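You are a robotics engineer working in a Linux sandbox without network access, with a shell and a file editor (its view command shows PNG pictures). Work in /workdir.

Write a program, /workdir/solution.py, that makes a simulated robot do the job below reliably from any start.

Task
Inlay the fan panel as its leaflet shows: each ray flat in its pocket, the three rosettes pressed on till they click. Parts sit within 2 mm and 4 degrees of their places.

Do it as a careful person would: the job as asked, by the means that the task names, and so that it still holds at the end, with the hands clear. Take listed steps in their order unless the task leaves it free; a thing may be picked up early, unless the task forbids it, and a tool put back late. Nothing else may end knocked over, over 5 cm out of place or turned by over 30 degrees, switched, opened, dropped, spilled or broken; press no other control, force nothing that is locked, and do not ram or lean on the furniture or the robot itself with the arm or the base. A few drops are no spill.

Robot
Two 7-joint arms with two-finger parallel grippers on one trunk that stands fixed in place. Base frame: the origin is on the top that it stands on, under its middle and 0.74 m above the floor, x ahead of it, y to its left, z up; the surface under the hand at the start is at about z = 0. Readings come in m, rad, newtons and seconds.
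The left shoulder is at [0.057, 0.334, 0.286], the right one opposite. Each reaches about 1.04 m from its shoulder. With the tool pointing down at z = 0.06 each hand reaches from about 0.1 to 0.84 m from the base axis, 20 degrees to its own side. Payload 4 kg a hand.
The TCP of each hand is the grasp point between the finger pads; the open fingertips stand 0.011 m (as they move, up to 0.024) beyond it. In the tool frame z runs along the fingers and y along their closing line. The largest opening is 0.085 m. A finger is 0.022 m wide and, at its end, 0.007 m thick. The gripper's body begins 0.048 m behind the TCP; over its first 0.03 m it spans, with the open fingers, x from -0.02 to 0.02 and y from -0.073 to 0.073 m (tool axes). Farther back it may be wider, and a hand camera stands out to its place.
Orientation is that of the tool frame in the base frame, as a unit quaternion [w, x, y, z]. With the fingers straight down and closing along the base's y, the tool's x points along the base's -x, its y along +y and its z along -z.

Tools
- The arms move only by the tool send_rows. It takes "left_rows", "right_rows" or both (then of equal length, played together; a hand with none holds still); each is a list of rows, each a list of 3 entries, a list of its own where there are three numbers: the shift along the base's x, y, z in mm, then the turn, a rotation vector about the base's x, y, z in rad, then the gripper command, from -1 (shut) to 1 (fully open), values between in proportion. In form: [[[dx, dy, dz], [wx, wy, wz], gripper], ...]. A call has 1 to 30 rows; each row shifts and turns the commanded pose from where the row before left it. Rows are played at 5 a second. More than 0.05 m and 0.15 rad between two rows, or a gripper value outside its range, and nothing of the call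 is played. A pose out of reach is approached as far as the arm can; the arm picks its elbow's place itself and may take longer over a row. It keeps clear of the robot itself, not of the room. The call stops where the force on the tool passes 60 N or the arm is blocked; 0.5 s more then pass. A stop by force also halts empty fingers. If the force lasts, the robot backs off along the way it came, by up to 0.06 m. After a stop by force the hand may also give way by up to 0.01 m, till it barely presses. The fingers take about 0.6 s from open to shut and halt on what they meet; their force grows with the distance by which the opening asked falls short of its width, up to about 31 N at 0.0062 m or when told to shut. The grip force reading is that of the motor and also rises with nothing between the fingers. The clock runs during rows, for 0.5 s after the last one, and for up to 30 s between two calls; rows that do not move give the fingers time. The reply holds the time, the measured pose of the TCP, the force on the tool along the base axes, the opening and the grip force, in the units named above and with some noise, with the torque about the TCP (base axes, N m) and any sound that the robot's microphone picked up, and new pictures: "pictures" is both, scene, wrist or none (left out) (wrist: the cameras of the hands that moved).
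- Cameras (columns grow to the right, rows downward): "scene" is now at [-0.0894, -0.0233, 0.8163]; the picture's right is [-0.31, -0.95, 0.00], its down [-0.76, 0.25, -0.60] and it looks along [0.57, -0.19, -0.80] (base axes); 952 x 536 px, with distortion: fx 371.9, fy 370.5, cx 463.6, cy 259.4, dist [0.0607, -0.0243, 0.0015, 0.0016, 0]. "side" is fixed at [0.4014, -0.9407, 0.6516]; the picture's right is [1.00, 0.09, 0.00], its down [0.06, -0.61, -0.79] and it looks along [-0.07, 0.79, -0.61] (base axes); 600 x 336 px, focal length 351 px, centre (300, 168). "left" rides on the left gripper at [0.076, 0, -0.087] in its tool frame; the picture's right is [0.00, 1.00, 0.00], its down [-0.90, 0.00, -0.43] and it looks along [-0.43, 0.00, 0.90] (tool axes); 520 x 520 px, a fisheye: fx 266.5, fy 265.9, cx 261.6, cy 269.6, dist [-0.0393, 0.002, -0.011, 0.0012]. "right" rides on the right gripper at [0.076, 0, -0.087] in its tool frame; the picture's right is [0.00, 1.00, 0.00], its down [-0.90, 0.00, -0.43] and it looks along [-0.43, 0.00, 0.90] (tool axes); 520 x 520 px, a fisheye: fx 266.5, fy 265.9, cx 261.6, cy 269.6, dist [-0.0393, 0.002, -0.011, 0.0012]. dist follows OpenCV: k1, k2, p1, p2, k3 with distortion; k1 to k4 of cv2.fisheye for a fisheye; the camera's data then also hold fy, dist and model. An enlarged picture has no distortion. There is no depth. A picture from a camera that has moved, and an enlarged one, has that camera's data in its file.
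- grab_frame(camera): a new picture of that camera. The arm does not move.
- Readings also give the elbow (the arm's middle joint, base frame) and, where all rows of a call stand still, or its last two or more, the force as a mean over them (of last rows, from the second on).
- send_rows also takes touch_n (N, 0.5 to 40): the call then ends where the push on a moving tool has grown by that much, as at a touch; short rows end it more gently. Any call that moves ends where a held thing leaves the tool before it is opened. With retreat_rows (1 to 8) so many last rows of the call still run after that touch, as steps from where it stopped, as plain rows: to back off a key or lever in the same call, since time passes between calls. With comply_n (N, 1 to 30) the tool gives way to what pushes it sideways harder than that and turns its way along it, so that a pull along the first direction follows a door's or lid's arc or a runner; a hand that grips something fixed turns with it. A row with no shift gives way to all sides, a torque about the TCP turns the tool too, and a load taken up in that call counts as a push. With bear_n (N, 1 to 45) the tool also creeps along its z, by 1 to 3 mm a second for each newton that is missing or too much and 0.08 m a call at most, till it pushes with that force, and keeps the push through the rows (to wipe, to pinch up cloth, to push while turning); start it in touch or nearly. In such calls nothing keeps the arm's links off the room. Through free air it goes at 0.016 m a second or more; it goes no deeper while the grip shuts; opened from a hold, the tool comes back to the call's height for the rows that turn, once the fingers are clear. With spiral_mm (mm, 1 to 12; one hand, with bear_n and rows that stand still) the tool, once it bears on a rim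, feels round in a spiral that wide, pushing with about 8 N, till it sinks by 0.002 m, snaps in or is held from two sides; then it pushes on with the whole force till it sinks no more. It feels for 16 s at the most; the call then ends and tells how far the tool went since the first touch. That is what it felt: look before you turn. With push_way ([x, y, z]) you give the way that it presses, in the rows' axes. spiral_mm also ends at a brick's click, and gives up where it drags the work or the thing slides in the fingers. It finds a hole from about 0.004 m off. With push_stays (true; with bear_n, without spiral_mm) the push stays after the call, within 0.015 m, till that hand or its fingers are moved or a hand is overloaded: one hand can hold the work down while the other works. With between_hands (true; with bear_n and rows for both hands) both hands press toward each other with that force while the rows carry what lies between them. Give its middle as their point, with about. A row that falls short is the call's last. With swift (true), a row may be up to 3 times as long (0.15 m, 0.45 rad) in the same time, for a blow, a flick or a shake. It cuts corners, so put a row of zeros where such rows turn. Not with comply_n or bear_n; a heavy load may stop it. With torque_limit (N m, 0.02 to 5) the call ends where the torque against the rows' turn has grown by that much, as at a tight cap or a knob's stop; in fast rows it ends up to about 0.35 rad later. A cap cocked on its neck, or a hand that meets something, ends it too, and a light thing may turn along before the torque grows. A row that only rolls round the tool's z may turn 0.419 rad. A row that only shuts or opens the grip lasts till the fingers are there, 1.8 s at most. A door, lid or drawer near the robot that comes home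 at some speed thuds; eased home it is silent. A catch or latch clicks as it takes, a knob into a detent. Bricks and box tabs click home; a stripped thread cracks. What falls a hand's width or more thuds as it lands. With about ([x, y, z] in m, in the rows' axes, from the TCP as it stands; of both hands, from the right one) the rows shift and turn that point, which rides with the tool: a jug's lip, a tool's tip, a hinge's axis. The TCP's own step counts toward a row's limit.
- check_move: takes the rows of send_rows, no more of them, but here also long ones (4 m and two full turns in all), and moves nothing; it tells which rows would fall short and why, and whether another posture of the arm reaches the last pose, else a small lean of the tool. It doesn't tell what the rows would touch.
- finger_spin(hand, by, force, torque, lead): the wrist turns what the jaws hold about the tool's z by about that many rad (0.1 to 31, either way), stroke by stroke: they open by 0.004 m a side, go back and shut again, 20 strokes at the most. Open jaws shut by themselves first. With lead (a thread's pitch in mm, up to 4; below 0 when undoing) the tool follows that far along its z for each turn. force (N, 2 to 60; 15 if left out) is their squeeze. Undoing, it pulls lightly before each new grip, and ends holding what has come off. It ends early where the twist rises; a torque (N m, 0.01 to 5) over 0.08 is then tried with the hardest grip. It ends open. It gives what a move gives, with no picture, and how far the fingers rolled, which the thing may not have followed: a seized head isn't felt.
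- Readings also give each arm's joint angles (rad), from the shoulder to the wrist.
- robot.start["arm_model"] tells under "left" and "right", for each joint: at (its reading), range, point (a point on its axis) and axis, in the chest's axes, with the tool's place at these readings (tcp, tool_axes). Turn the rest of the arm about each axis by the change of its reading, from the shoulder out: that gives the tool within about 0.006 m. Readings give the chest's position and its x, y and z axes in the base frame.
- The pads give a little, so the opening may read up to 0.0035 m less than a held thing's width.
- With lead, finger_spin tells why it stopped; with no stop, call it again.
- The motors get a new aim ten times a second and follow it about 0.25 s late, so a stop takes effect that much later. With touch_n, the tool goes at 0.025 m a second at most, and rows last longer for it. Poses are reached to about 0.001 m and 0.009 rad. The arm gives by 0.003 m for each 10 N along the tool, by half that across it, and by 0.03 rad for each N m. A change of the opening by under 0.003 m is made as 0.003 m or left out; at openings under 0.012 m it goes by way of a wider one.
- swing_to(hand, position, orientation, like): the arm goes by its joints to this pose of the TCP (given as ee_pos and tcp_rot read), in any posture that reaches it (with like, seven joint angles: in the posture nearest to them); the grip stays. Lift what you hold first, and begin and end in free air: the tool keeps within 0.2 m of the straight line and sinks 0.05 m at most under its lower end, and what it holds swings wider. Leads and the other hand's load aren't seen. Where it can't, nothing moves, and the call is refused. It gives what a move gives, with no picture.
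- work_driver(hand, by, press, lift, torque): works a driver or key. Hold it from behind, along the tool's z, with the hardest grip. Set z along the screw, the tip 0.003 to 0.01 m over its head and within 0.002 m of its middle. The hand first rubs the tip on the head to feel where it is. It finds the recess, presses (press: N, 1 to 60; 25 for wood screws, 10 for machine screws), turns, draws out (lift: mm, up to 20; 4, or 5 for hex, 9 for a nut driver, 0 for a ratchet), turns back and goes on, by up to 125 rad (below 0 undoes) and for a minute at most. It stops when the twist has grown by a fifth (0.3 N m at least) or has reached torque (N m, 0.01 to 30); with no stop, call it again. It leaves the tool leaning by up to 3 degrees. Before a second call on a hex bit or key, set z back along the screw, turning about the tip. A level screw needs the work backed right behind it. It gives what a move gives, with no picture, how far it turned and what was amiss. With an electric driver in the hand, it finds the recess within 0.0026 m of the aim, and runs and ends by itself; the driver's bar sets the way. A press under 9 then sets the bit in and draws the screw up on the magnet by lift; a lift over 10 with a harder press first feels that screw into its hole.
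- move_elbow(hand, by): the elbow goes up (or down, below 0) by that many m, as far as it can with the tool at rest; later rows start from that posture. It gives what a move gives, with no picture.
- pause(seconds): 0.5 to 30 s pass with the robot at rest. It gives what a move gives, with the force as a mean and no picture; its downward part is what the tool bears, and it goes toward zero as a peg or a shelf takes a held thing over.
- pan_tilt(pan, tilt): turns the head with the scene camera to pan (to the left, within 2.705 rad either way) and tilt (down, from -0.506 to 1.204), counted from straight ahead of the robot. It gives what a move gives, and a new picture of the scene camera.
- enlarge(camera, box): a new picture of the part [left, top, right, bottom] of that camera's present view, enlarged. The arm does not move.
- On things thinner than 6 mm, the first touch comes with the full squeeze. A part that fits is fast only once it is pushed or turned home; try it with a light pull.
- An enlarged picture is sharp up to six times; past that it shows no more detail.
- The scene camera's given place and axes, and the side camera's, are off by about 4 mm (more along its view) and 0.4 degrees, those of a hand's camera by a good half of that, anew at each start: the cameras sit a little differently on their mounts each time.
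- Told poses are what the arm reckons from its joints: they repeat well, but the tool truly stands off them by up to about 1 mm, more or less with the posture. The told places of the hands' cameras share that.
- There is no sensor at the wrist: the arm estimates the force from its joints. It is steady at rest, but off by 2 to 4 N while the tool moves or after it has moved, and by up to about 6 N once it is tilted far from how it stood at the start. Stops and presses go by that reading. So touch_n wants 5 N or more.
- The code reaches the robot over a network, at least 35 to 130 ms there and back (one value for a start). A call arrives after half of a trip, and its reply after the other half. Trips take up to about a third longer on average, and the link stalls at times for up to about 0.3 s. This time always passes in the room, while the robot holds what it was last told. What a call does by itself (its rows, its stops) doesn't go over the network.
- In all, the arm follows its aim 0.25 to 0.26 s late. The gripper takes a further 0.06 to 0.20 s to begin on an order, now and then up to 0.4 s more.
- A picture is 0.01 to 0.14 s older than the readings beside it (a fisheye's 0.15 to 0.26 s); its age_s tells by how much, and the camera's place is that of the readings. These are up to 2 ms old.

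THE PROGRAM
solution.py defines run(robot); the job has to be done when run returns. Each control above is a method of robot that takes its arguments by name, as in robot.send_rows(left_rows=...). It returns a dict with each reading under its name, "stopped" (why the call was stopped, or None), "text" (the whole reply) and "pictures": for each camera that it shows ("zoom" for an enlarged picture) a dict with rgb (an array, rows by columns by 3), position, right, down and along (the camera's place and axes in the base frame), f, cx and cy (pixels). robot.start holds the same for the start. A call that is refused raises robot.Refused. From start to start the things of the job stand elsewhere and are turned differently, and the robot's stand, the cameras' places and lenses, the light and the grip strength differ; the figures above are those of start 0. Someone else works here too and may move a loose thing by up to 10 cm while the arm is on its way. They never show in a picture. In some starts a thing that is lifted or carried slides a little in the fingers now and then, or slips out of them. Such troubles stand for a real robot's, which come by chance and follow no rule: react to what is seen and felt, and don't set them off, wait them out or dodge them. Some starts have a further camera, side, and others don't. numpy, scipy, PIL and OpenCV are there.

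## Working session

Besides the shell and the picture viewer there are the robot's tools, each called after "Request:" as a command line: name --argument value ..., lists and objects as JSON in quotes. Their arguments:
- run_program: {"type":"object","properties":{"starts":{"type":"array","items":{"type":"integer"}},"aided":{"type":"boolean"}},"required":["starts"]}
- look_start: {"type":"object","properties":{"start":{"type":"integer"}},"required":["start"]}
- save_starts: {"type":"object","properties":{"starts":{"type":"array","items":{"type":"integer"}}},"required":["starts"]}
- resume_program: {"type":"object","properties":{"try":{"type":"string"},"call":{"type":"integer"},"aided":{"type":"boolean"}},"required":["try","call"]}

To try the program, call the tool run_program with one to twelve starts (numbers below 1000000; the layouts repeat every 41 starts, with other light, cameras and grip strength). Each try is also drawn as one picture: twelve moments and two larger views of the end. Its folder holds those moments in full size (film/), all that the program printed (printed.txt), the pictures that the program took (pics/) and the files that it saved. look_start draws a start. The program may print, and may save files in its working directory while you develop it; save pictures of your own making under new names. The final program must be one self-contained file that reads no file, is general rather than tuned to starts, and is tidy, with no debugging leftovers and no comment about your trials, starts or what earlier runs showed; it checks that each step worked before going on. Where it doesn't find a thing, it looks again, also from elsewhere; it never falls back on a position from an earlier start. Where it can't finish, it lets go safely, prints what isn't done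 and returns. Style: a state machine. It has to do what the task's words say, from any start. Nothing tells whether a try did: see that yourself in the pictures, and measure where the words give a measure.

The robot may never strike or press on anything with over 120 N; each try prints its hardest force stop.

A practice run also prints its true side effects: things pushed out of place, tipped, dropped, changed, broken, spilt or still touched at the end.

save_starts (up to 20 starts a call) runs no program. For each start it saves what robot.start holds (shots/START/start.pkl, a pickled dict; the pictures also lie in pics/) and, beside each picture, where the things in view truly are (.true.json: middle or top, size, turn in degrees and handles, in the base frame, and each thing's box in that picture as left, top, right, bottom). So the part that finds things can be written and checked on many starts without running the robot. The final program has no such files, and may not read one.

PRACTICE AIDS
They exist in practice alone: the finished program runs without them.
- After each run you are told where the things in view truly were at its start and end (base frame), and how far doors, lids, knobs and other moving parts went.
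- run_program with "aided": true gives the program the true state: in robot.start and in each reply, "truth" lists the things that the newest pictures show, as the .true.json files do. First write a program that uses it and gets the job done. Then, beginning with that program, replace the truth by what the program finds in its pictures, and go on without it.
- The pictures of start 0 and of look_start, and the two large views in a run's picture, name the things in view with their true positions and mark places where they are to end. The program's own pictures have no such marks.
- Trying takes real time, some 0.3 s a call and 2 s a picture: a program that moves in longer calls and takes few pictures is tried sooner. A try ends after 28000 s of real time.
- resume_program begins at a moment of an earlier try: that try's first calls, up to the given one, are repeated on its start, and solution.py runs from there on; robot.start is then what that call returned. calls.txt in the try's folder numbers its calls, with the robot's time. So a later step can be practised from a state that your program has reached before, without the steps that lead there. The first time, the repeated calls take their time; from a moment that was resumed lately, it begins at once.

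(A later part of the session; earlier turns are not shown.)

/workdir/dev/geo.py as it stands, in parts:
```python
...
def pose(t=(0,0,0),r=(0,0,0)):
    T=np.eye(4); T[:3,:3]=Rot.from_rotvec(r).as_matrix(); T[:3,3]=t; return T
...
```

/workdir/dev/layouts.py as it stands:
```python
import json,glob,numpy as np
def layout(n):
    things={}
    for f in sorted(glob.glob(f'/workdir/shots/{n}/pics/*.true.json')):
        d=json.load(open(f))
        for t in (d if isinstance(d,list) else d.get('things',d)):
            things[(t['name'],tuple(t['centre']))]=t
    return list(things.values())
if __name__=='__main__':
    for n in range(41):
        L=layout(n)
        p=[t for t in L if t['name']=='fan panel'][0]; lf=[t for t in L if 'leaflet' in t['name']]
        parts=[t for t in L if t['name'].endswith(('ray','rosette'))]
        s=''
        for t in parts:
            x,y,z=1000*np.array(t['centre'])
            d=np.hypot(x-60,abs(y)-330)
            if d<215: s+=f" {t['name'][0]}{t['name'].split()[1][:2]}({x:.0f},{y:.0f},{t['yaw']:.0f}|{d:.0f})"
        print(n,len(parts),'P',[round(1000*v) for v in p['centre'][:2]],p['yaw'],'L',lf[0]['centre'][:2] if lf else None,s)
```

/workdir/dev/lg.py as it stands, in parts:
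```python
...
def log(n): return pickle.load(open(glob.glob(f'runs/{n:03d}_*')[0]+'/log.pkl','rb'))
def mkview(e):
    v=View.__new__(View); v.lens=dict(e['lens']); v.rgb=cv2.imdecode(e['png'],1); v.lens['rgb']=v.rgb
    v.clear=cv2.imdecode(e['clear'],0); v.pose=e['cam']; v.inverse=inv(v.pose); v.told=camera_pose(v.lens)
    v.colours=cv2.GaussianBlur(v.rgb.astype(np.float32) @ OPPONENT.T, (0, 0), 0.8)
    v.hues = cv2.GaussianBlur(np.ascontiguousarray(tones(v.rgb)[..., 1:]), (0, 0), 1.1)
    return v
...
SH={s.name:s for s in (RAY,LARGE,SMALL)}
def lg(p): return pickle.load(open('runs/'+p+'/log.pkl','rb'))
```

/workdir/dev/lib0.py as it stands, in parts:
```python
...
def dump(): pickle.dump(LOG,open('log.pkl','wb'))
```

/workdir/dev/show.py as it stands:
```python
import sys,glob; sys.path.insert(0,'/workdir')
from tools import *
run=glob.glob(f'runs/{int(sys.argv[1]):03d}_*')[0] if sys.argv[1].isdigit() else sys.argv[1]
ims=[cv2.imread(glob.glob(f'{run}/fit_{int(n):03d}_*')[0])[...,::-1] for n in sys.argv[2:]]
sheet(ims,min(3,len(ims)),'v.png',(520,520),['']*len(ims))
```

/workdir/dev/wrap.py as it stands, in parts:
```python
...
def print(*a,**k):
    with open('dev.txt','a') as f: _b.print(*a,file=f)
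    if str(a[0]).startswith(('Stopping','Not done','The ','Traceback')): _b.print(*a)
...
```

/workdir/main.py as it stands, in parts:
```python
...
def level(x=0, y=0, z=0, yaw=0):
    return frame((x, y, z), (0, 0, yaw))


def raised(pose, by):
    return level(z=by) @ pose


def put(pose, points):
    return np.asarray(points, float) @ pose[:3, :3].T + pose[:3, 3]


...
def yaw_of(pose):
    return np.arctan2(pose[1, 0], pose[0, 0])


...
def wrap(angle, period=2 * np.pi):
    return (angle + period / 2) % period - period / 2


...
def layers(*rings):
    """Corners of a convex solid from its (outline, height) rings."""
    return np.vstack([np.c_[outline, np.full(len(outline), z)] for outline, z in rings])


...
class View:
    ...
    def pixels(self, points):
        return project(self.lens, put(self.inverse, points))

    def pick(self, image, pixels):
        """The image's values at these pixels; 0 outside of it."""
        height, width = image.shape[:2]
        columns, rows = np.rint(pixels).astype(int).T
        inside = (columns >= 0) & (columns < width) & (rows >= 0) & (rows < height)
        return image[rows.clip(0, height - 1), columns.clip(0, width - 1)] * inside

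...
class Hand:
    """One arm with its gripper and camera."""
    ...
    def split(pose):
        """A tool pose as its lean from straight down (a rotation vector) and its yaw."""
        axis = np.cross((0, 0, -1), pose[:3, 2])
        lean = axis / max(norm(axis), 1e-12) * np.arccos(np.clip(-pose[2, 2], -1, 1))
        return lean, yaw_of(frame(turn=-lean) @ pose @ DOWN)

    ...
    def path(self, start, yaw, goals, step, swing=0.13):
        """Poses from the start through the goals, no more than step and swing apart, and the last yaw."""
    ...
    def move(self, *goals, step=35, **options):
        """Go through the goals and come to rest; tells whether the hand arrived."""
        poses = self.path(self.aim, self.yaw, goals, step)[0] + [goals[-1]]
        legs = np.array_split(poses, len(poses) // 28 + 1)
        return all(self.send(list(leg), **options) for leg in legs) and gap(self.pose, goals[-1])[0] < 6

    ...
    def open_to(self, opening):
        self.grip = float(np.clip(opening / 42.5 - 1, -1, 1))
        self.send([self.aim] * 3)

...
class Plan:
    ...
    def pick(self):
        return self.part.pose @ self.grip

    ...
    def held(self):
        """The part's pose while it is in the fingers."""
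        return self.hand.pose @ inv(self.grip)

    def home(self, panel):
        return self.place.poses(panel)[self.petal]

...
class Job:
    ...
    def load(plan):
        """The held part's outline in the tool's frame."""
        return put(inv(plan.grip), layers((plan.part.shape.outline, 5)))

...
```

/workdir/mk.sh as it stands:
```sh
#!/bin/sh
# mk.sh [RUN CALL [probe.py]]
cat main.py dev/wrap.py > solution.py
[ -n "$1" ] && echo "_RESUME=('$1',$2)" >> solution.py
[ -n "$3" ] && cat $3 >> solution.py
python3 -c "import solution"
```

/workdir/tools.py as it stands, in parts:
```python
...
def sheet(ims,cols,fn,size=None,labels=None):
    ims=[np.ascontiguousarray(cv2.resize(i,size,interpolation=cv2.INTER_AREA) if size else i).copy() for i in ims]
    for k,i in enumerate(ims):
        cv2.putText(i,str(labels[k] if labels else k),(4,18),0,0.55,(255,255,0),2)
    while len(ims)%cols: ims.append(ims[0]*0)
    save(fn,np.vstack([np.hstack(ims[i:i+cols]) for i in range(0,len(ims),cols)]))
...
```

```bash
cd /workdir; ls dev; cat dev/t_plan.py | head -30; for f in dev/t_*.py; do echo "== $f: $(head -c 300 $f | tr '\n' ' ')"; done
```

```text
anom.py
col.py
d.sh
e.sh
e1.py
e2.py
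e3.py
geo.py
gpanel.py
gray.py
gros.py
layouts.py
lg.py
lib0.py
main_v1.py
main_v2.py
main_v3.py
main_v4.py
mkplan.py
p1.py
p_drop.py
p_one.py
p_rim.py
p_ros.py
p_watch.py
show.py
sum.py
t_cal.py
t_col.py
t_fit.py
t_flip.py
t_held.py
t_leaf.py
t_leaf2.py
t_mask.py
t_near.py
t_plan.py
t_seat.py
t_start.py
t_wide.py
t_z.py
wrap.py
x.py
import sys; sys.path.insert(0,'/workdir'); sys.path.insert(0,'/workdir/dev')
import pickle, time, numpy as np
from layouts import layout
from main import *
def world(n):
    L=layout(n)
    p=[t for t in L if t['name']=='fan panel'][0]; lf=[t for t in L if 'leaflet' in t['name']]
    panel=level(*(1000*np.array(p['centre'][:2])),0,np.radians(p['yaw']))@level(0,-61,0)
    leaf=np.r_[1000*np.array(lf[0]['centre'][:2])-(97,0),0] if lf else np.array([523,0,0.])
    parts=[]
    for t in L:
        nm=t['name']
        if nm.endswith(('ray','rosette')):
            sh=RAY if nm.endswith('ray') else LARGE if nm.startswith('large') else SMALL
            wood=nm.split()[0] if sh is RAY else 'cherry' if sh is LARGE else 'walnut'
            parts.append((sh.name,wood,1000*t['centre'][0],1000*t['centre'][1],1000*t['centre'][2]-11.5,np.radians(t['yaw'])))
    return panel,leaf,parts
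if __name__=='__main__':
    class R:
        start=pickle.load(open('/workdir/shots/0/start.pkl','rb'))
    rng=np.random.default_rng(0); shake=float(sys.argv[1]) if len(sys.argv)>1 else 0
    SH={s.name:s for s in (RAY,LARGE,SMALL)}
    for n in range(41):
        job=Job(R); job.panel,job.leaflet,parts=world(n); t0=time.time()
        job.loose=[]
        for s,w,x,y,z,a in parts:
            for _ in range(100):
                r,b=shake*np.sqrt(rng.random()),rng.random()*7; X,Y=x+r*np.cos(b),y+r*np.sin(b)
                if np.hypot(X-60,abs(Y)-330)>120: break
            job.loose.append(Part(SH[s],w,level(X,Y,z,a+(shake>0)*rng.uniform(-.7,.7))))
== dev/t_cal.py: import sys,glob,pickle; sys.path.insert(0,'/workdir') from main import * def calib(sightings,wp,wr):     marks = layers((circle(0, 60, 110, 6), PANEL_TOP)); first = sightings[0][0] @ sightings[0][1]     un=lambda v:(frame(v[:3], v[3:6]), level(*v[6:8], 0, v[8]))     def misfit(v):         e,p=un(v) 
== dev/t_col.py: import sys; sys.path.insert(0,'/workdir') from tools import * from main import * class R:     def __init__(s,st): s.start=st D={} for s in list(range(45))+[82,83,123]:   for name in('left','right'):     st=load(s); T=truth(s); pan=[x for x in T if x['name']=='fan panel'][0]     tp=level(pan['centre'
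== dev/t_fit.py: from lg import * import time for r in map(int,sys.argv[1:]):   L=log(r); prev=None   for n,e in enumerate(L):     if e['kind'] in SH and e['state']!='check':         v=mkview(e); sh=SH[e['kind']]; t=time.time()         if e['state']=='approach':             p,s=fit_part(v,sh,e['guess'],LYING); prev=
== dev/t_flip.py: import sys; sys.path.insert(0,'/workdir/dev') from lg import * run=sys.argv[1]; L=lg(run); tiles=[] for n in map(int,sys.argv[2:]):     e=L[n]; v=mkview(e)     tr=[t for t in e['hand']['truth'] if t.get('tilt',0)>60][0]; c=1000*np.array(tr['centre']); sh=[s for k,s in SH.items() if k in tr['name']][
== dev/t_held.py: import sys; sys.path.insert(0,'/workdir/dev') from lg import * rows=[] for run in sys.argv[1:]:     L=lg(run)     for n,e in enumerate(L):         if e['kind']!='ray' or e['state'] not in('grasp','carry','align') or not e['hand']['truth'] or e['support']<0.5: continue         tr=[t for t in e['hand'
== dev/t_leaf.py: import sys; sys.path.insert(0,'/workdir/dev') from lg import * for run in sys.argv[1:]:     L=lg(run); out=[]     for n,e in enumerate(L[:11]):         oak=[x['hand']['oak'] for x in L if x['hand']['name']==e['hand']['name'] and x['hand']['oak'] is not None][0]         view=mkview(e)         kernel 
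== dev/t_leaf2.py: import sys; sys.path.insert(0,'/workdir/dev') from lg import * from t_plan import world import os for n in sorted(map(int,os.listdir('shots'))):     class R: start=pickle.load(open(f'shots/{n}/start.pkl','rb'))     panel,leaf,_=world(n); out=[]     for name in('right','left'):         h=Hand(R,name)
== dev/t_mask.py: import sys; sys.path.insert(0,'/workdir') from tools import * from main import * class H: camera_error=np.eye(4) ims=[] def show(v):     im=v.rgb.copy(); im[v.clear==0]=im[v.clear==0]//2+np.array([0,0,110],np.uint8); return im class R:     def __init__(s,st): s.start=st st=load(0); h=Hand(R(st),'lef
== dev/t_near.py: import sys; sys.path.insert(0,'/workdir/dev') from lg import * for run in sys.argv[1:]:     L=lg(run); cnt=0     for n,e in enumerate(L):         if e['kind'] not in SH or e['state'] not in('grasp','carry','align','check') or not e['hand']['truth'] or e['support']<0.5: continue         sh=SH[e['kind
== dev/t_plan.py: import sys; sys.path.insert(0,'/workdir'); sys.path.insert(0,'/workdir/dev') import pickle, time, numpy as np from layouts import layout from main import * def world(n):     L=layout(n)     p=[t for t in L if t['name']=='fan panel'][0]; lf=[t for t in L if 'leaflet' in t['name']]     panel=level(*(1
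== dev/t_seat.py: from lg import * class H: pass def unmasked(e):     h=H(); h.pose=e['hand']['pose']; h.opening=e['hand']['opening']; h.camera_error=e['hand']['error']     pic=dict(e['lens']); pic['rgb']=cv2.imdecode(e['png'],1); return View(pic,h) def up(axis,deg,pivot,shift): return frame(shift)@frame(pivot,np.rad
== dev/t_start.py: import sys; sys.path.insert(0,'/workdir') from tools import * import main as M, time from main import * class R:     def __init__(s,st): s.start=st sup=[] tot=dict(miss=0,false=0,n=0) for s in [int(a) for a in sys.argv[1:]] or list(range(45))+[82,83,123]:     st=load(s); T=truth(s); pan=[x for x in 
== dev/t_wide.py: import sys; sys.path.insert(0,'/workdir/dev') from lg import * import time kinds={(p.shape,p.wood):None for p in leaflet_places()} for run in sys.argv[1:]:     L=lg(run); panel=None; tot=0; t0=time.time(); k=0     for n,e in enumerate(L[:140]):         if e['kind']=='panel' and e['support']>0.8: pan
== dev/t_z.py: import sys; sys.path.insert(0,'/workdir/dev') from lg import * rows=[] for run in sys.argv[1:]:     L=lg(run); first=None     for n,e in enumerate(L):         if e['kind']!='ray' or e['state'] not in('grasp','carry') or not e['hand']['truth'] or e['support']<0.5: continue         tr=[t for t in e['h
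```

```bash
cd /workdir; grep -n "c401\] carry" runs/037_start11/dev.txt; awk '/c401\] carry/,/c450\] approach/' runs/037_start11/dev.txt | cut -c1-220; grep -n "^4[012][0-9]" runs/037_start11/calls.txt | cut -c1-200 | head -40
```

```text
501:[507 c401] carry 
[507 c401] carry 
        truth-est [ 0.5 -0.5 -1.1] yaw -89.0 tilt 0
    #154 small rosette sup 0.92 moved [-0.0, -0.4, 0.4, 0.0, 0.1, 0.0] at [127.5 -84.5  62.6] yaw 0.6 tilt 0.1 w 18.7
[512 c403] align 
    #155 panel sup 0.86 [287.3, -56.5, 0.0, -0.0, -0.0, -0.0]
        truth-est [-0.  -0.3 -0.2] yaw -90.0 tilt 0
    #156 small rosette sup 0.94 moved [-0.0, -0.0, -0.5, -0.1, -0.1, -0.0] at [129.1 -82.8  40.7] yaw 0.1 tilt 0.1 w 18.7
    #157 panel sup 0.96 [286.7, -56.2, -0.0, 0.0, 0.0, 0.0]
[514 c407] press_on 
      move True [-0.1 -0.3 -0.2] [-0.1  0.1  0.1] 
    send l {'touch_n': 10} -> None [129.8 -82.3  61. ] F [0. 3. 6.] {}
      move True [-0.4  0.2  2.4] [-0.1  0.1  0.1] 
    send l {'bear_n': 14, 'push_way': [0, 0, -1]} -> None [129.7 -82.4  60.6] F [-0.9  4.7 12.4] {}
    send l {'bear_n': 18, 'push_way': [0, 0, -1]} -> None [129.5 -82.9  58.2] F [-2.9  5.3 16.7] {}
    send l {'bear_n': 22, 'push_way': [0, 0, -1]} -> None [129.5 -82.7  56.2] F [-2.6  9.3 21.5] {'heard': 'snap'}
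      move True [0.4 0.  0.2] [ 0. -0.  0.] 
[530 c419] check 
    #158 panel sup 0.89 [287.1, -56.5, -0.0, 0.0, 0.0, 0.0]
        truth-est [ 0.4 -0.1  0.6] yaw -97.0 tilt 0
    #159 small rosette sup 0.76 moved [-0.6, 0.6, -0.0, 0.3, -0.3, -7.3] at [128.7 -82.9  26.9] yaw -7.3 tilt 0.4 w 25.9
[530 c421] true_up 
[540 c426] check 
    #160 panel sup 0.89 [287.6, -56.6, -0.0, 0.0, 0.0, 0.1]
        truth-est [0.6 0.1 0.2] yaw -97.0 tilt 0
    #161 small rosette sup 0.75 moved [-0.6, 0.5, 0.3, 0.2, -0.2, -6.7] at [128.5 -83.   27.3] yaw -6.7 tilt 0.3 w 26.5
[540 c428] true_up 
[548 c433] check 
    #162 panel sup 0.90 [287.9, -56.7, -0.0, 0.0, 0.0, 0.1]
        truth-est [ 0.2 -0.7  0.3] yaw -96.0 tilt 0
    #163 small rosette sup 0.74 moved [-0.8, 0.5, 0.2, 0.1, -0.2, -6.3] at [128.9 -83.3  27.2] yaw -6.2 tilt 0.3 w 26.5
[548 c435] true_up 
[558 c440] check 
    #164 panel sup 0.87 [287.9, -56.6, -0.0, 0.0, 0.0, 0.2]
        truth-est [ 0.8 -0.3  0.1] yaw -96.0 tilt 0
    #165 small rosette sup 0.78 moved [-0.7, 0.3, 0.3, 0.2, -0.3, -5.8] at [129.3 -83.7  27.4] yaw -5.7 tilt 0.3 w 26.5
[558 c442] true_up 
[567 c447] check 
    #166 panel sup 0.86 [289.1, -56.6, -0.0, 0.0, 0.0, 0.3]
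        truth-est [ 0.2 -0.8 -0.1] yaw -95.0 tilt 0
    #167 small rosette sup 0.75 moved [-0.2, 0.1, 0.6, 0.2, -0.3, -5.1] at [129.8 -84.1  27.6] yaw -4.9 tilt 0.3 w 26.5
[567 c449] tick_off 
[567 c449] choose 
[567 c450] approach left right small rosette cost 9 from [289. 348.   4.] lean 4
400:400 506.7 s send_rows
401:401 506.7 s enlarge
402:402 511.9 s send_rows
403:403 511.9 s enlarge
404:404 512.2 s grab_frame
405:405 513.6 s send_rows
406:406 513.6 s enlarge
407:407 513.8 s grab_frame
408:408 514.8 s send_rows
409:409 516.6 s send_rows
410:410 517.7 s send_rows
411:411 518.9 s send_rows
412:412 520.4 s send_rows
413:413 522.0 s send_rows
414:414 523.5 s send_rows
415:415 524.6 s send_rows
416:416 525.8 s send_rows
417:417 526.9 s send_rows
418:418 528.5 s send_rows
419:419 530.2 s send_rows
420:420 530.3 s grab_frame
421:421 530.4 s enlarge
422:422 534.0 s send_rows
423:423 535.3 s send_rows
424:424 536.5 s send_rows
425:425 537.8 s send_rows
426:426 539.6 s send_rows
427:427 539.6 s grab_frame
428:428 539.8 s enlarge
429:429 543.0 s send_rows
```

```bash
cd /workdir; python3 dev/show.py runs/037_start11 153 154 156 159 161 167; awk '/press_on/,/tick_off/' runs/037_start9/dev.txt | cut -c1-200 | grep -v "tone\|move True"
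```

```text
[387 c276] press_on 
    send r {'touch_n': 10} -> None [338.8 -42.4  66.6] F [0.  0.6 3. ] {}
    send r {'bear_n': 14, 'push_way': [0, 0, -1]} -> None [338.9 -42.4  66.4] F [-1.  -1.8 13.9] {}
    send r {'bear_n': 18, 'push_way': [0, 0, -1]} -> None [338.8 -42.3  66.2] F [-1.8 -2.9 18.8] {}
    send r {'bear_n': 22, 'push_way': [0, 0, -1]} -> None [338.7 -42.7  65.4] F [-2.  -3.6 21.1] {'heard': 'snap'}
[402 c286] check 
    #85 panel sup 0.98 [339.9, -40.4, 0.0, 0.0, 0.0, 95.2]
        truth-est [-0.1  1.7  0.4] yaw -145.0 tilt 0
    #86 large rosette sup 0.97 moved [0.1, -0.4, -0.9, 0.0, 0.1, -0.0] at [340.1 -40.7  31.1] yaw 5.2 tilt 0.1 w 37.5
[402 c288] tick_off 
[425 c304] press_on 
    send l {'touch_n': 10} -> None [353.7 120.8  61. ] F [-2.  -1.1  3.6] {}
    send l {'bear_n': 14, 'push_way': [0, 0, -1]} -> None [353.8 120.5  60.8] F [-3.7  0.6 13.2] {}
    send l {'bear_n': 18, 'push_way': [0, 0, -1]} -> None [353.9 120.4  60.6] F [-4.8 -0.4 17.4] {}
    send l {'bear_n': 22, 'push_way': [0, 0, -1]} -> None [353.8 120.8  56.8] F [-5.5  2.  19. ] {'heard': 'snap'}
[440 c314] check 
    #93 panel sup 0.94 [341.3, -39.3, -0.0, -0.0, 0.0, 95.3]
        truth-est [-0.2  0.1  1.6] yaw 7.0 tilt 0
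    #94 small rosette sup 0.80 moved [-0.6, -0.7, -1.1, -0.2, 0.4, 1.7] at [353.1 119.9  25.9] yaw 7.0 tilt 0.4 w 26.5
[440 c316] true_up 
[450 c321] check 
    #95 panel sup 0.93 [341.2, -39.5, -0.0, -0.0, -0.0, 95.3]
        truth-est [-0.  -0.   1.4] yaw 6.0 tilt 0
    #96 small rosette sup 0.79 moved [-0.7, -0.5, -0.9, -0.2, 0.3, 0.5] at [353.  120.   26.1] yaw 5.7 tilt 0.4 w 26.5
[450 c323] tick_off 
[479 c342] press_on 
    send l {'touch_n': 10} -> None [ 382.1 -194.    60.9] F [-4.  -3.2  1.6] {}
    send l {'bear_n': 14, 'push_way': [0, 0, -1]} -> None [ 382.3 -194.3   60.6] F [-6.3  1.  13.6] {}
    send l {'bear_n': 18, 'push_way': [0, 0, -1]} -> None [ 382.  -194.5   58.7] F [-6.6  5.3 17.7] {'heard': 'snap'}
[495 c352] check 
    #114 panel sup 0.98 [341.3, -39.2, -0.0, -0.0, -0.0, 95.3]
        truth-est [-0.3  0.8  1.3] yaw 96.0 tilt 0
    #115 small rosette sup 0.74 moved [-0.4, -1.1, -0.8, -0.4, 0.5, 1.3] at [ 382.3 -194.9   26.2] yaw 6.6 tilt 0.6 w 26.5
[495 c354] tick_off 
```

View /workdir/v.png

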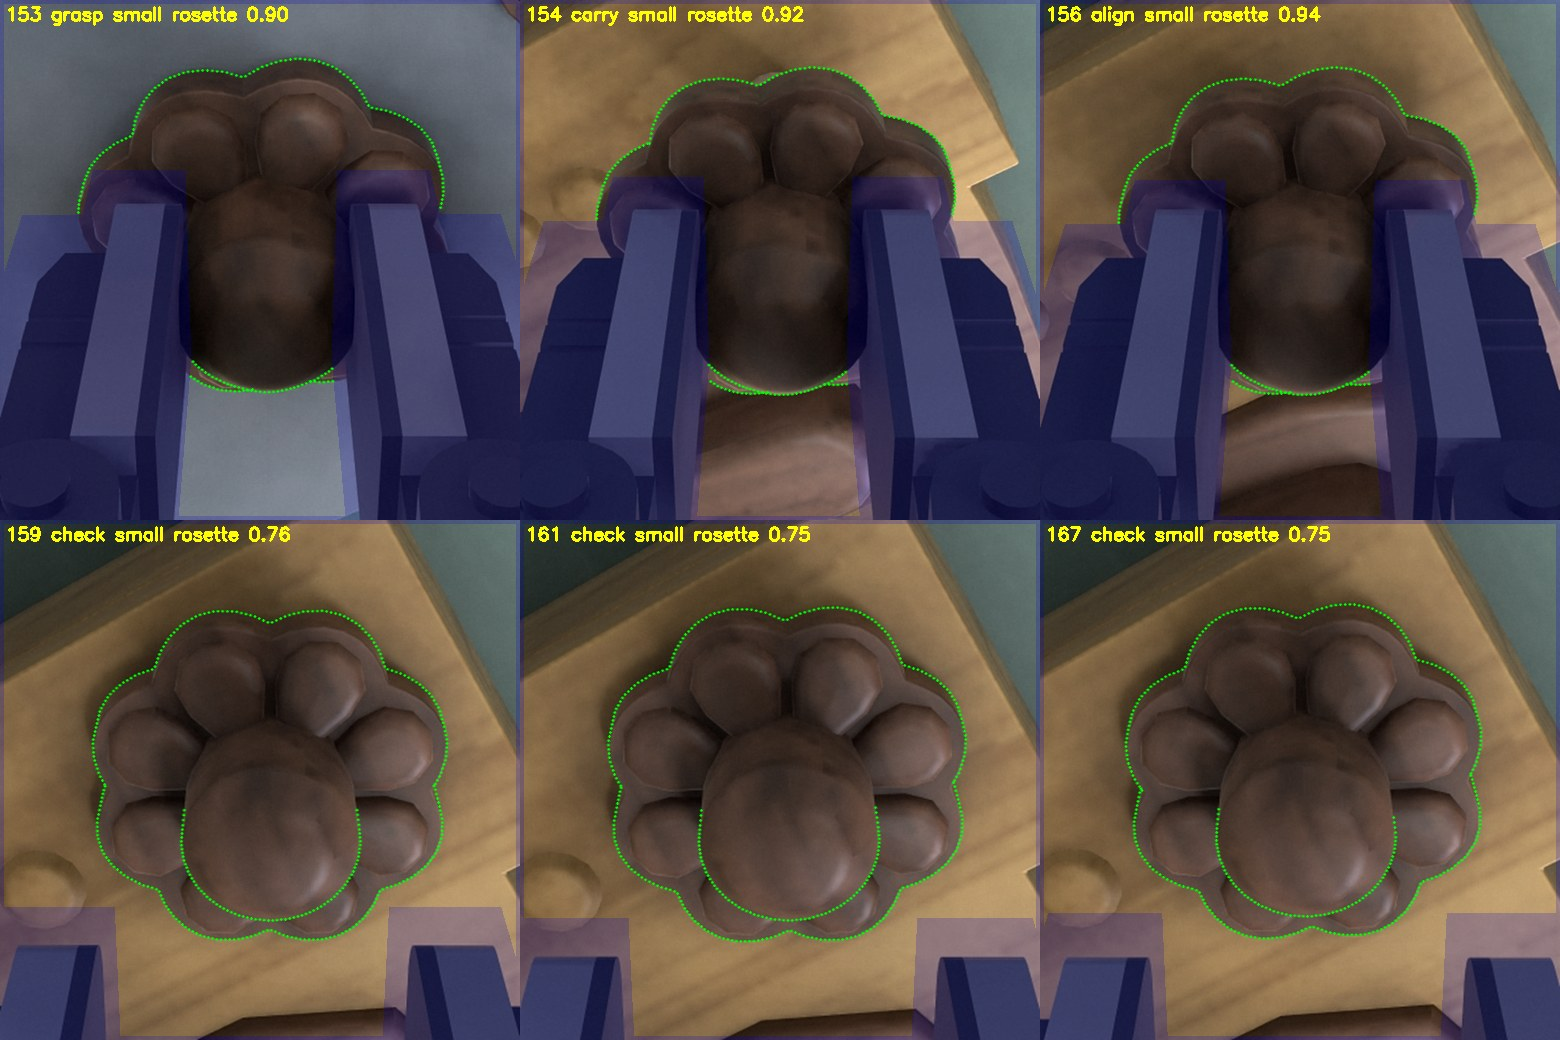

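```bash
cd /workdir; cat dev/p_ros.py; cat > dev/p_turn.py <<'E'
def _probe(job):
    plan=job.plan; hand=plan.hand; home=plan.home(job.panel)
    def tr(tag):
        r=job.robot.grab_frame(camera=hand.name)
        T=r['truth']
        t=[t for t in T if 'small rosette' in t['name'] and norm(1000*np.array(t['centre'][:2])-home[:2,3])<15]
        p=[t for t in T if t['name']=='fan panel']
        print(tag,'ros',[(x['yaw'],x['centre']) for x in t],'panel',[(x['yaw'],x['centre']) for x in p],'hand yaw %.1f'%np.degrees(hand.yaw),'z %.1f'%hand.pose[2,3],'w %.1f'%hand.opening,'tq',hand.reply[hand.name+'_wrist_torque'],hand.reply[hand.name+'_wrist_force'])
    tr('start')
    turned = home @ level(yaw=yaw_of(inv(home) @ plan.part.pose)) @ plan.grip
    hand.move(raised(turned, 16), turned, step=8); tr('down')
    hand.open_to(0); tr('shut')
    for a in (0,5,10,15):
        hand.move(home @ level(yaw=np.radians(a)) @ plan.grip); tr(f'turn {a}')
    hand.open_to(26); tr('open')
    hand.open_to(0); tr('shut')
    for a in (10,5,0):
        hand.move(home @ level(yaw=np.radians(a)) @ plan.grip); tr(f'turn {a}')
    hand.open_to(26); tr('open')
E
./mk.sh 037_start11 421 dev/p_turn.py
```

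```text
def _probe(job):
    job.beds=[]
    carry=job.carry; done=set()
    def dropping():
        plan=job.plan; hand=plan.hand
        if plan.place.name in done or hand.side>0: return carry()
        done.add(plan.place.name)
        if not job.beds: job.beds.append(plan.part.pose)
        hand.move(raised(hand.pose,120))
        x,y=(380,-540) if hand.side<0 else (330,200)
        yaw=hand.split(hand.pose)[1]
        goal=frame((x,y,40),(0,0,0))@frame(turn=np.radians((-100,0,0)))@level(yaw=round(yaw/np.pi)*np.pi)@DOWN
        if hand.side>0: goal=frame((x+60,y-20,105))@frame(turn=np.radians((0,-88,0)))@level(yaw=round(yaw/np.pi)*np.pi)@DOWN
        goal=raised(goal,105); hand.move(raised(goal,60)); hand.move(goal,touch_n=8,step=10)
        hand.open_to(85); hand.move(hand.pose@level(z=-40))
        hand.move(raised(hand.pose,120)); hand.open_to(0)
        hand.move(level(x,y,200,yaw)@DOWN)
        plan.part.pose=level(x,y,9); job.holding=False
        return job.look_around
    job.carry=job.find_panel=dropping
    job.run()
```

Request:
resume_program --try "037_start11" --call 421 --aided true

```text
start 11: the program ran to its end; ended at 546 s after 25 calls; force stops 0; side effects: none; picture: runs/038_start11/film.png
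truly, at the start (base frame, m): fan panel middle [0.285, 0.004, 0.021], turned 1.0 degrees; walnut ray middle [0.355, 0.24, 0.021], turned -90.0 degrees; lime ray middle [0.239, -0.319, 0.021], turned 87.0 degrees; cherry ray middle [0.235, 0.24, 0.021], turned -90.0 degrees; lime ray middle [0.415, 0.24, 0.021], turned 90.0 degrees; walnut ray middle [0.409, -0.301, 0.021], turned 137.0 degrees; lime ray middle [0.577, -0.366, 0.012], turned 67.0 degrees; cherry ray middle [0.34, -0.459, 0.021], turned 92.0 degrees; lime ray middle [0.295, 0.24, 0.021], turned 90.0 degrees; walnut ray middle [0.533, 0.301, 0.018], turned 166.0 degrees; large rosette middle [0.226, -0.486, 0.02], turned -122.0 degrees; small rosette middle [0.289, 0.348, 0.02], turned 175.0 degrees; small rosette middle [0.345, 0.36, 0.02], turned -90.0 degrees; duster middle [0.557, 0.492, 0.018], its own corners [[0.616, 0.549, 0.003], [0.659, 0.472, 0.007], [0.42, 0.44, 0.001], [0.588, 0.565, 0.009]], 31% lying open; ray board middle [0.355, 0.285, 0.005], turned -90.0 degrees; fan panel leaflet middle [0.626, -0.013, 0.133], turned -92.0 degrees
truly, at the end (base frame, m): fan panel middle [0.287, 0.005, 0.021], turned 0.0 degrees; walnut ray middle [0.386, -0.038, 0.032], turned 10.0 degrees; lime ray middle [0.374, -0.006, 0.032], turned 30.0 degrees; cherry ray middle [0.351, 0.02, 0.032], turned 50.0 degrees; lime ray middle [0.253, 0.037, 0.032], turned 110.0 degrees; walnut ray middle [0.287, 0.043, 0.032], turned 90.0 degrees; lime ray middle [0.201, -0.006, 0.032], turned 150.0 degrees; cherry ray middle [0.223, 0.02, 0.032], turned 130.0 degrees; lime ray middle [0.321, 0.038, 0.032], turned 70.0 degrees; walnut ray middle [0.189, -0.04, 0.032], turned 170.0 degrees; large rosette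 middle [0.287, -0.056, 0.043], turned -119.0 degrees; small rosette middle [0.289, 0.348, 0.02], turned 175.0 degrees; small rosette middle [0.129, -0.084, 0.039], turned -98.0 degrees; rosette board middle [0.346, -0.377, 0.005], turned -93.0 degrees; ray board middle [0.355, 0.285, 0.005], turned -90.0 degrees
```

```bash
cd /workdir; cat runs/038*/dev.txt | cut -c1-250
```

```text
start ros [(-97.0, [0.129, -0.083, 0.039])] panel [(0.0, [0.287, 0.005, 0.021])] hand yaw 60.0 z 101.5 w 25.9 tq [-0.21, -0.23, 0.02] [-0.4, 0.7, -2.0]
down ros [(-97.0, [0.129, -0.083, 0.039])] panel [(0.0, [0.287, 0.005, 0.021])] hand yaw 52.3 z 59.6 w 25.9 tq [-0.07, 0.0, 0.24] [0.4, 1.0, 1.9]
shut ros [(-97.0, [0.129, -0.083, 0.039])] panel [(0.0, [0.287, 0.005, 0.021])] hand yaw 52.3 z 59.9 w 18.7 tq [-0.23, -0.15, 0.21] [-2.0, 3.2, 1.2]
turn 0 ros [(-96.0, [0.129, -0.083, 0.039])] panel [(0.0, [0.287, 0.005, 0.021])] hand yaw 59.8 z 59.6 w 18.7 tq [-0.05, -0.2, 0.15] [-2.7, 4.1, 1.0]
turn 5 ros [(-94.0, [0.129, -0.083, 0.039])] panel [(0.0, [0.287, 0.005, 0.021])] hand yaw 64.7 z 59.5 w 18.7 tq [-0.04, 0.12, 0.12] [-0.3, 3.8, 0.3]
turn 10 ros [(-91.0, [0.129, -0.084, 0.039])] panel [(0.0, [0.287, 0.005, 0.021])] hand yaw 69.6 z 59.4 w 18.4 tq [-0.21, 0.3, 0.29] [0.4, 4.1, 2.0]
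turn 15 ros [(-88.0, [0.129, -0.084, 0.039])] panel [(0.0, [0.287, 0.005, 0.021])] hand yaw 74.7 z 59.4 w 18.4 tq [-0.11, 0.15, 0.04] [-1.3, 3.6, 0.9]
open ros [(-87.0, [0.129, -0.084, 0.039])] panel [(0.0, [0.287, 0.005, 0.021])] hand yaw 75.0 z 59.2 w 26.5 tq [-0.17, -0.14, 0.0] [-0.4, 0.3, -0.5]
shut ros [(-87.0, [0.129, -0.084, 0.039])] panel [(0.0, [0.287, 0.005, 0.021])] hand yaw 74.9 z 59.4 w 18.4 tq [-0.15, 0.0, -0.03] [-2.2, 1.2, 0.4]
turn 10 ros [(-90.0, [0.129, -0.084, 0.039])] panel [(0.0, [0.287, 0.005, 0.021])] hand yaw 70.2 z 59.4 w 18.4 tq [-0.17, -0.1, 0.12] [-3.4, 2.4, 2.7]
turn 5 ros [(-93.0, [0.129, -0.084, 0.039])] panel [(0.0, [0.287, 0.005, 0.021])] hand yaw 65.3 z 59.3 w 18.7 tq [0.01, -0.16, 0.15] [-5.0, 0.1, 2.4]
turn 0 ros [(-98.0, [0.129, -0.084, 0.039])] panel [(0.0, [0.287, 0.005, 0.021])] hand yaw 59.8 z 59.3 w 18.7 tq [0.05, 0.11, 0.08] [-2.9, -0.2, -1.4]
open ros [(-98.0, [0.129, -0.084, 0.039])] panel [(0.0, [0.287, 0.005, 0.021])] hand yaw 59.7 z 59.1 w 26.5 tq [-0.32, 0.11, 0.05] [0.6, 2.3, 0.5]
PANEL [287.1, -56.5, -0.0, 0.0, 0.0, 0.0]
```

```bash
cd /workdir; cat dev/lg.py; cat dev/t_held.py; cat > dev/t_ros.py <<'E'
import sys,glob; sys.path.insert(0,'/workdir/dev')
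from lg import *
rows=[]
for d in sorted(glob.glob('runs/*/log.pkl')):
    run=d.split('/')[1]
    try: L=pickle.load(open(d,'rb'))
    except Exception as x: continue
    last=None;g=None
    for e in L:
        if 'rosette' not in e['kind']: continue
        if e['state']=='grasp': g=e
        if e['state']=='align': last=e
        if e['state']=='check' and last is not None:
            per=45 if 'small' in e['kind'] else 30
            rel=lambda x:np.degrees(Hand.split(x['hand']['pose'])[1]-yaw_of(x['pose']))%per
            rows.append((e['kind'],round(rel(g),1) if g else None,round(rel(last),1),round(rel(e),1),round(wrap(np.degrees(yaw_of(e['pose'])-yaw_of(last['pose'])),per),1),round(last['hand']['opening'],1),run)); last=None
for r in sorted(rows,key=lambda r:(r[0],r[2])): print(*r)
E
python3 dev/t_ros.py
```

```text
import sys,glob; sys.path.insert(0,'/workdir')
from tools import *
from main import *
import main as M
def log(n): return pickle.load(open(glob.glob(f'runs/{n:03d}_*')[0]+'/log.pkl','rb'))
def mkview(e):
    v=View.__new__(View); v.lens=dict(e['lens']); v.rgb=cv2.imdecode(e['png'],1); v.lens['rgb']=v.rgb
    v.clear=cv2.imdecode(e['clear'],0); v.pose=e['cam']; v.inverse=inv(v.pose); v.told=camera_pose(v.lens)
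    v.colours=cv2.GaussianBlur(v.rgb.astype(np.float32) @ OPPONENT.T, (0, 0), 0.8)
    v.hues = cv2.GaussianBlur(np.ascontiguousarray(tones(v.rgb)[..., 1:]), (0, 0), 1.1)
    return v
def six(p): return np.r_[p[:3,3],np.degrees(turn_of(p))].round(1).tolist()
def draw(view,edges,pose,s=1):
    im=cv2.resize(view.rgb,None,fx=s,fy=s,interpolation=cv2.INTER_CUBIC)
    S=edges(view,pose); at=view.pixels(put(pose,S['point'])); ok=view.pick(view.clear,at)>0
    for (u,v),w in zip(((at+.5)*s-.5)[ok],S['weight'][ok]): cv2.circle(im,(int(u*8),int(v*8)),7,(0,255,0) if w>.5 else (0,160,255),-1,cv2.LINE_AA,3)
    return im
SH={s.name:s for s in (RAY,LARGE,SMALL)}
def lg(p): return pickle.load(open('runs/'+p+'/log.pkl','rb'))
import sys; sys.path.insert(0,'/workdir/dev')
from lg import *
rows=[]
for run in sys.argv[1:]:
    L=lg(run)
    for n,e in enumerate(L):
        if e['kind']!='ray' or e['state'] not in('grasp','carry','align') or not e['hand']['truth'] or e['support']<0.5: continue
        tr=[t for t in e['hand']['truth'] if 'ray' in t['name'] and 'board' not in t['name'] and norm(1000*np.array(t['centre'])-put(e['pose'],(0,0,11.5)))<9]
        if not tr: continue
        c=1000*np.array(tr[0]['centre']); v=mkview(e); g=e['guess']
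        side=(inv(g)@e['hand']['pose'])[0,0]>0
        out=[(c-put(g,(0,0,11.5)))[2]]
        for sp in (HELD_RAY,(6,6,4,0.002,0.004,0.15),(6,6,4,0.002,0.0015,0.15)):
            p,s=fit_part([v],RAY,g,sp); out+=[(c-put(p,(0,0,11.5)))[2],s,np.degrees(turn_of(inv(g)@p)[1])]
        rows.append([side]+out)
        if max(abs(out[0]),abs(out[1]),abs(out[4]),abs(out[7]))>1.7 or min(out[2],out[5],out[8])<0.75: print(run,n,e['state'],'wide' if side else 'tip',np.round(out,2))
R=np.array(rows,float)
for s in(0,1):
    r=R[(R[:,0]==s)&(abs(R[:,1])<1.7)]; print('wide' if s else 'tip',len(r),'dz rms',np.sqrt((r[:,[1,2,5,8]]**2).mean(0)).round(2),'sup',r[:,[3,6,9]].mean(0).round(3),'pitch rms',np.sqrt((r[:,[4,7,10]]**2).mean(0)).round(2))Traceback (most recent call last):
  File "/workdir/dev/t_ros.py", line 10, in <module>
    if 'rosette' not in e['kind']: continue
                        ~^^^^^^^^
KeyError: 'kind'
```

```bash
cd /workdir; sed -i "s/if 'rosette' not in e\['kind'\]/if not isinstance(e,dict) or 'rosette' not in e.get('kind','')/" dev/t_ros.py; python3 dev/t_ros.py
```

```text
large rosette 0.1 0.0 0.0 -0.1 29.9 011_start2
large rosette 0.1 0.0 29.7 0.5 30.0 026_start38
large rosette 0.1 0.0 0.0 0.0 30.0 037_start8
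large rosette 0.1 0.1 0.2 0.5 30.0 024_start6
large rosette 0.6 0.1 29.3 0.7 30.0 026_start1
large rosette None 0.1 29.2 0.8 30.0 034_start1
large rosette 0.0 0.1 29.4 0.7 30.0 035_start1
large rosette 0.1 0.1 0.0 0.5 30.1 037_start11
large rosette 0.2 0.1 0.1 -0.1 29.9 037_start9
large rosette 0.2 0.2 0.2 -0.1 29.9 010_start0
large rosette 0.2 0.3 0.3 -0.0 29.9 017_start4
large rosette 0.2 0.3 0.3 -0.0 30.0 024_start1
large rosette 0.3 2.7 2.8 0.0 29.9 026_start34
large rosette 29.8 24.4 24.6 -0.1 29.6 026_start20
large rosette 29.7 29.6 28.8 0.8 30.0 036_start1
large rosette 29.8 29.7 29.1 0.5 29.9 024_start4
large rosette 0.0 29.8 29.8 -0.4 30.0 017_start3
large rosette 29.8 29.8 29.8 0.0 30.0 017_start5
large rosette 29.8 29.9 29.9 -0.4 30.0 037_start12
large rosette 0.1 29.9 29.7 -0.2 30.1 037_start13
large rosette 0.1 30.0 29.7 -0.0 29.9 024_start20
small rosette 44.8 0.0 0.0 -0.0 18.7 010_start0
small rosette 0.0 0.0 0.2 -0.3 18.3 026_start34
small rosette 0.0 0.1 0.4 0.1 18.9 026_start20
small rosette 0.1 0.1 45.0 -0.2 18.9 035_start1
small rosette 0.1 0.1 0.1 -0.1 18.6 037_start12
small rosette 0.2 0.2 0.1 -0.0 18.9 026_start1
small rosette 0.3 0.2 0.0 0.1 18.4 026_start1
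small rosette 0.0 0.2 0.0 -0.3 18.9 034_start1
small rosette 45.0 0.2 0.4 -0.1 18.9 034_start1
small rosette 44.9 0.2 0.3 -0.0 18.9 035_start1
small rosette 44.9 0.2 0.0 0.2 18.4 036_start1
small rosette 0.5 0.3 0.7 0.0 18.3 037_start8
small rosette 0.2 0.4 0.3 -0.0 18.9 024_start1
small rosette 0.3 0.4 0.4 -0.2 18.9 036_start1
small rosette 0.1 9.5 10.5 -1.0 18.9 026_start20
small rosette 14.9 14.9 22.3 -7.4 18.7 037_start11
small rosette 15.1 15.0 17.4 -2.4 18.9 024_start6
small rosette 14.9 15.0 14.9 -0.2 18.9 024_start6
small rosette 15.0 15.0 17.4 -2.3 18.8 026_start34
small rosette 15.3 15.3 15.6 -0.1 18.9 024_start20
small rosette 15.4 15.3 16.2 -0.8 18.3 037_start13
small rosette 29.9 20.5 20.3 0.2 18.5 017_start5
small rosette 29.3 29.2 27.0 2.1 18.4 011_start2
small rosette 29.4 29.5 26.5 3.0 18.4 026_start38
small rosette 29.8 29.6 29.8 -0.2 18.5 010_start0
small rosette 29.5 29.6 30.0 -0.4 18.4 037_start11
small rosette 28.0 29.7 29.8 -0.2 18.5 010_start0
small rosette 29.7 29.7 27.8 1.7 18.4 011_start2
small rosette 29.6 29.7 29.3 0.3 18.7 024_start4
small rosette 29.9 29.9 29.0 1.1 18.9 037_start9
small rosette 30.0 30.0 29.9 -0.5 18.4 017_start4
small rosette 30.0 30.0 28.8 1.1 18.9 024_start1
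small rosette 30.1 30.1 29.3 0.6 18.9 024_start20
small rosette 30.0 30.2 23.3 6.7 18.9 017_start3
small rosette 30.3 30.4 27.4 2.6 18.4 024_start4
small rosette 30.3 30.6 28.6 2.0 18.9 037_start9
small rosette 44.7 44.5 44.1 -0.1 18.8 026_start38
small rosette 44.8 44.7 44.9 -0.5 18.9 037_start13
small rosette 0.0 44.8 44.7 0.1 18.5 017_start5
small rosette 44.8 44.9 0.0 -0.6 18.6 037_start12
small rosette 0.1 45.0 45.0 -0.0 18.8 037_start8
```

```bash
cd /workdir; cp main.py dev/main_v5.py; cat > dev/mkset.py <<'E'
import sys,glob; sys.path.insert(0,'/workdir/dev')
from lg import *
import os
S=[]
for d in sorted(glob.glob('runs/*/log.pkl')):
    run=d.split('/')[1]
    if run[:3] not in sys.argv[1:]: continue
    L=pickle.load(open(d,'rb'))
    for n,e in enumerate(L):
        if e.get('kind') in SH and e['state'] in('grasp','carry','align','check') and e['hand']['truth']:
            e=dict(e,run=run,n=n); S.append(e)
print(len(S)); pickle.dump(S,open('tmp/held.pkl','wb'))
E
python3 dev/mkset.py 017 024 026 037; ls -la tmp/held.pkl
cat > dev/x.py <<'E'
import sys; sys.path.insert(0,'/workdir/dev')
from lg import *
ims=[]
for run,n in (('037_start10',52),('037_start10',53),('037_start10',70),('037_start11',73),('037_start11',106),('037_start11',154),('037_start11',146),('037_start10',35),('037_start10',46)):
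    e=lg(run)[n]; v=mkview(e); sh=SH[e['kind']]
    spots=np.vstack([layers((sh.outline*share,10)) for share in (0.2,0.35,0.5,0.65,0.8)]); px=v.pixels(put(e['guess'],spots))
    c,r=np.rint(px[v.pick(v.clear,px)>0]).astype(int).T
    own=np.median(v.hues[r,c],0); D=norm(v.hues-own,axis=2)
    ims.append(cv2.applyColorMap((D/0.4*255).clip(0,255).astype(np.uint8),cv2.COLORMAP_JET)[...,::-1])
sheet(ims,3,'v.png',(520,520),['']*len(ims))
E
python3 dev/x.py
```

```text
822
-rw-r--r-- 1 agent agent 303803845 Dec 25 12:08 tmp/held.pkl
```

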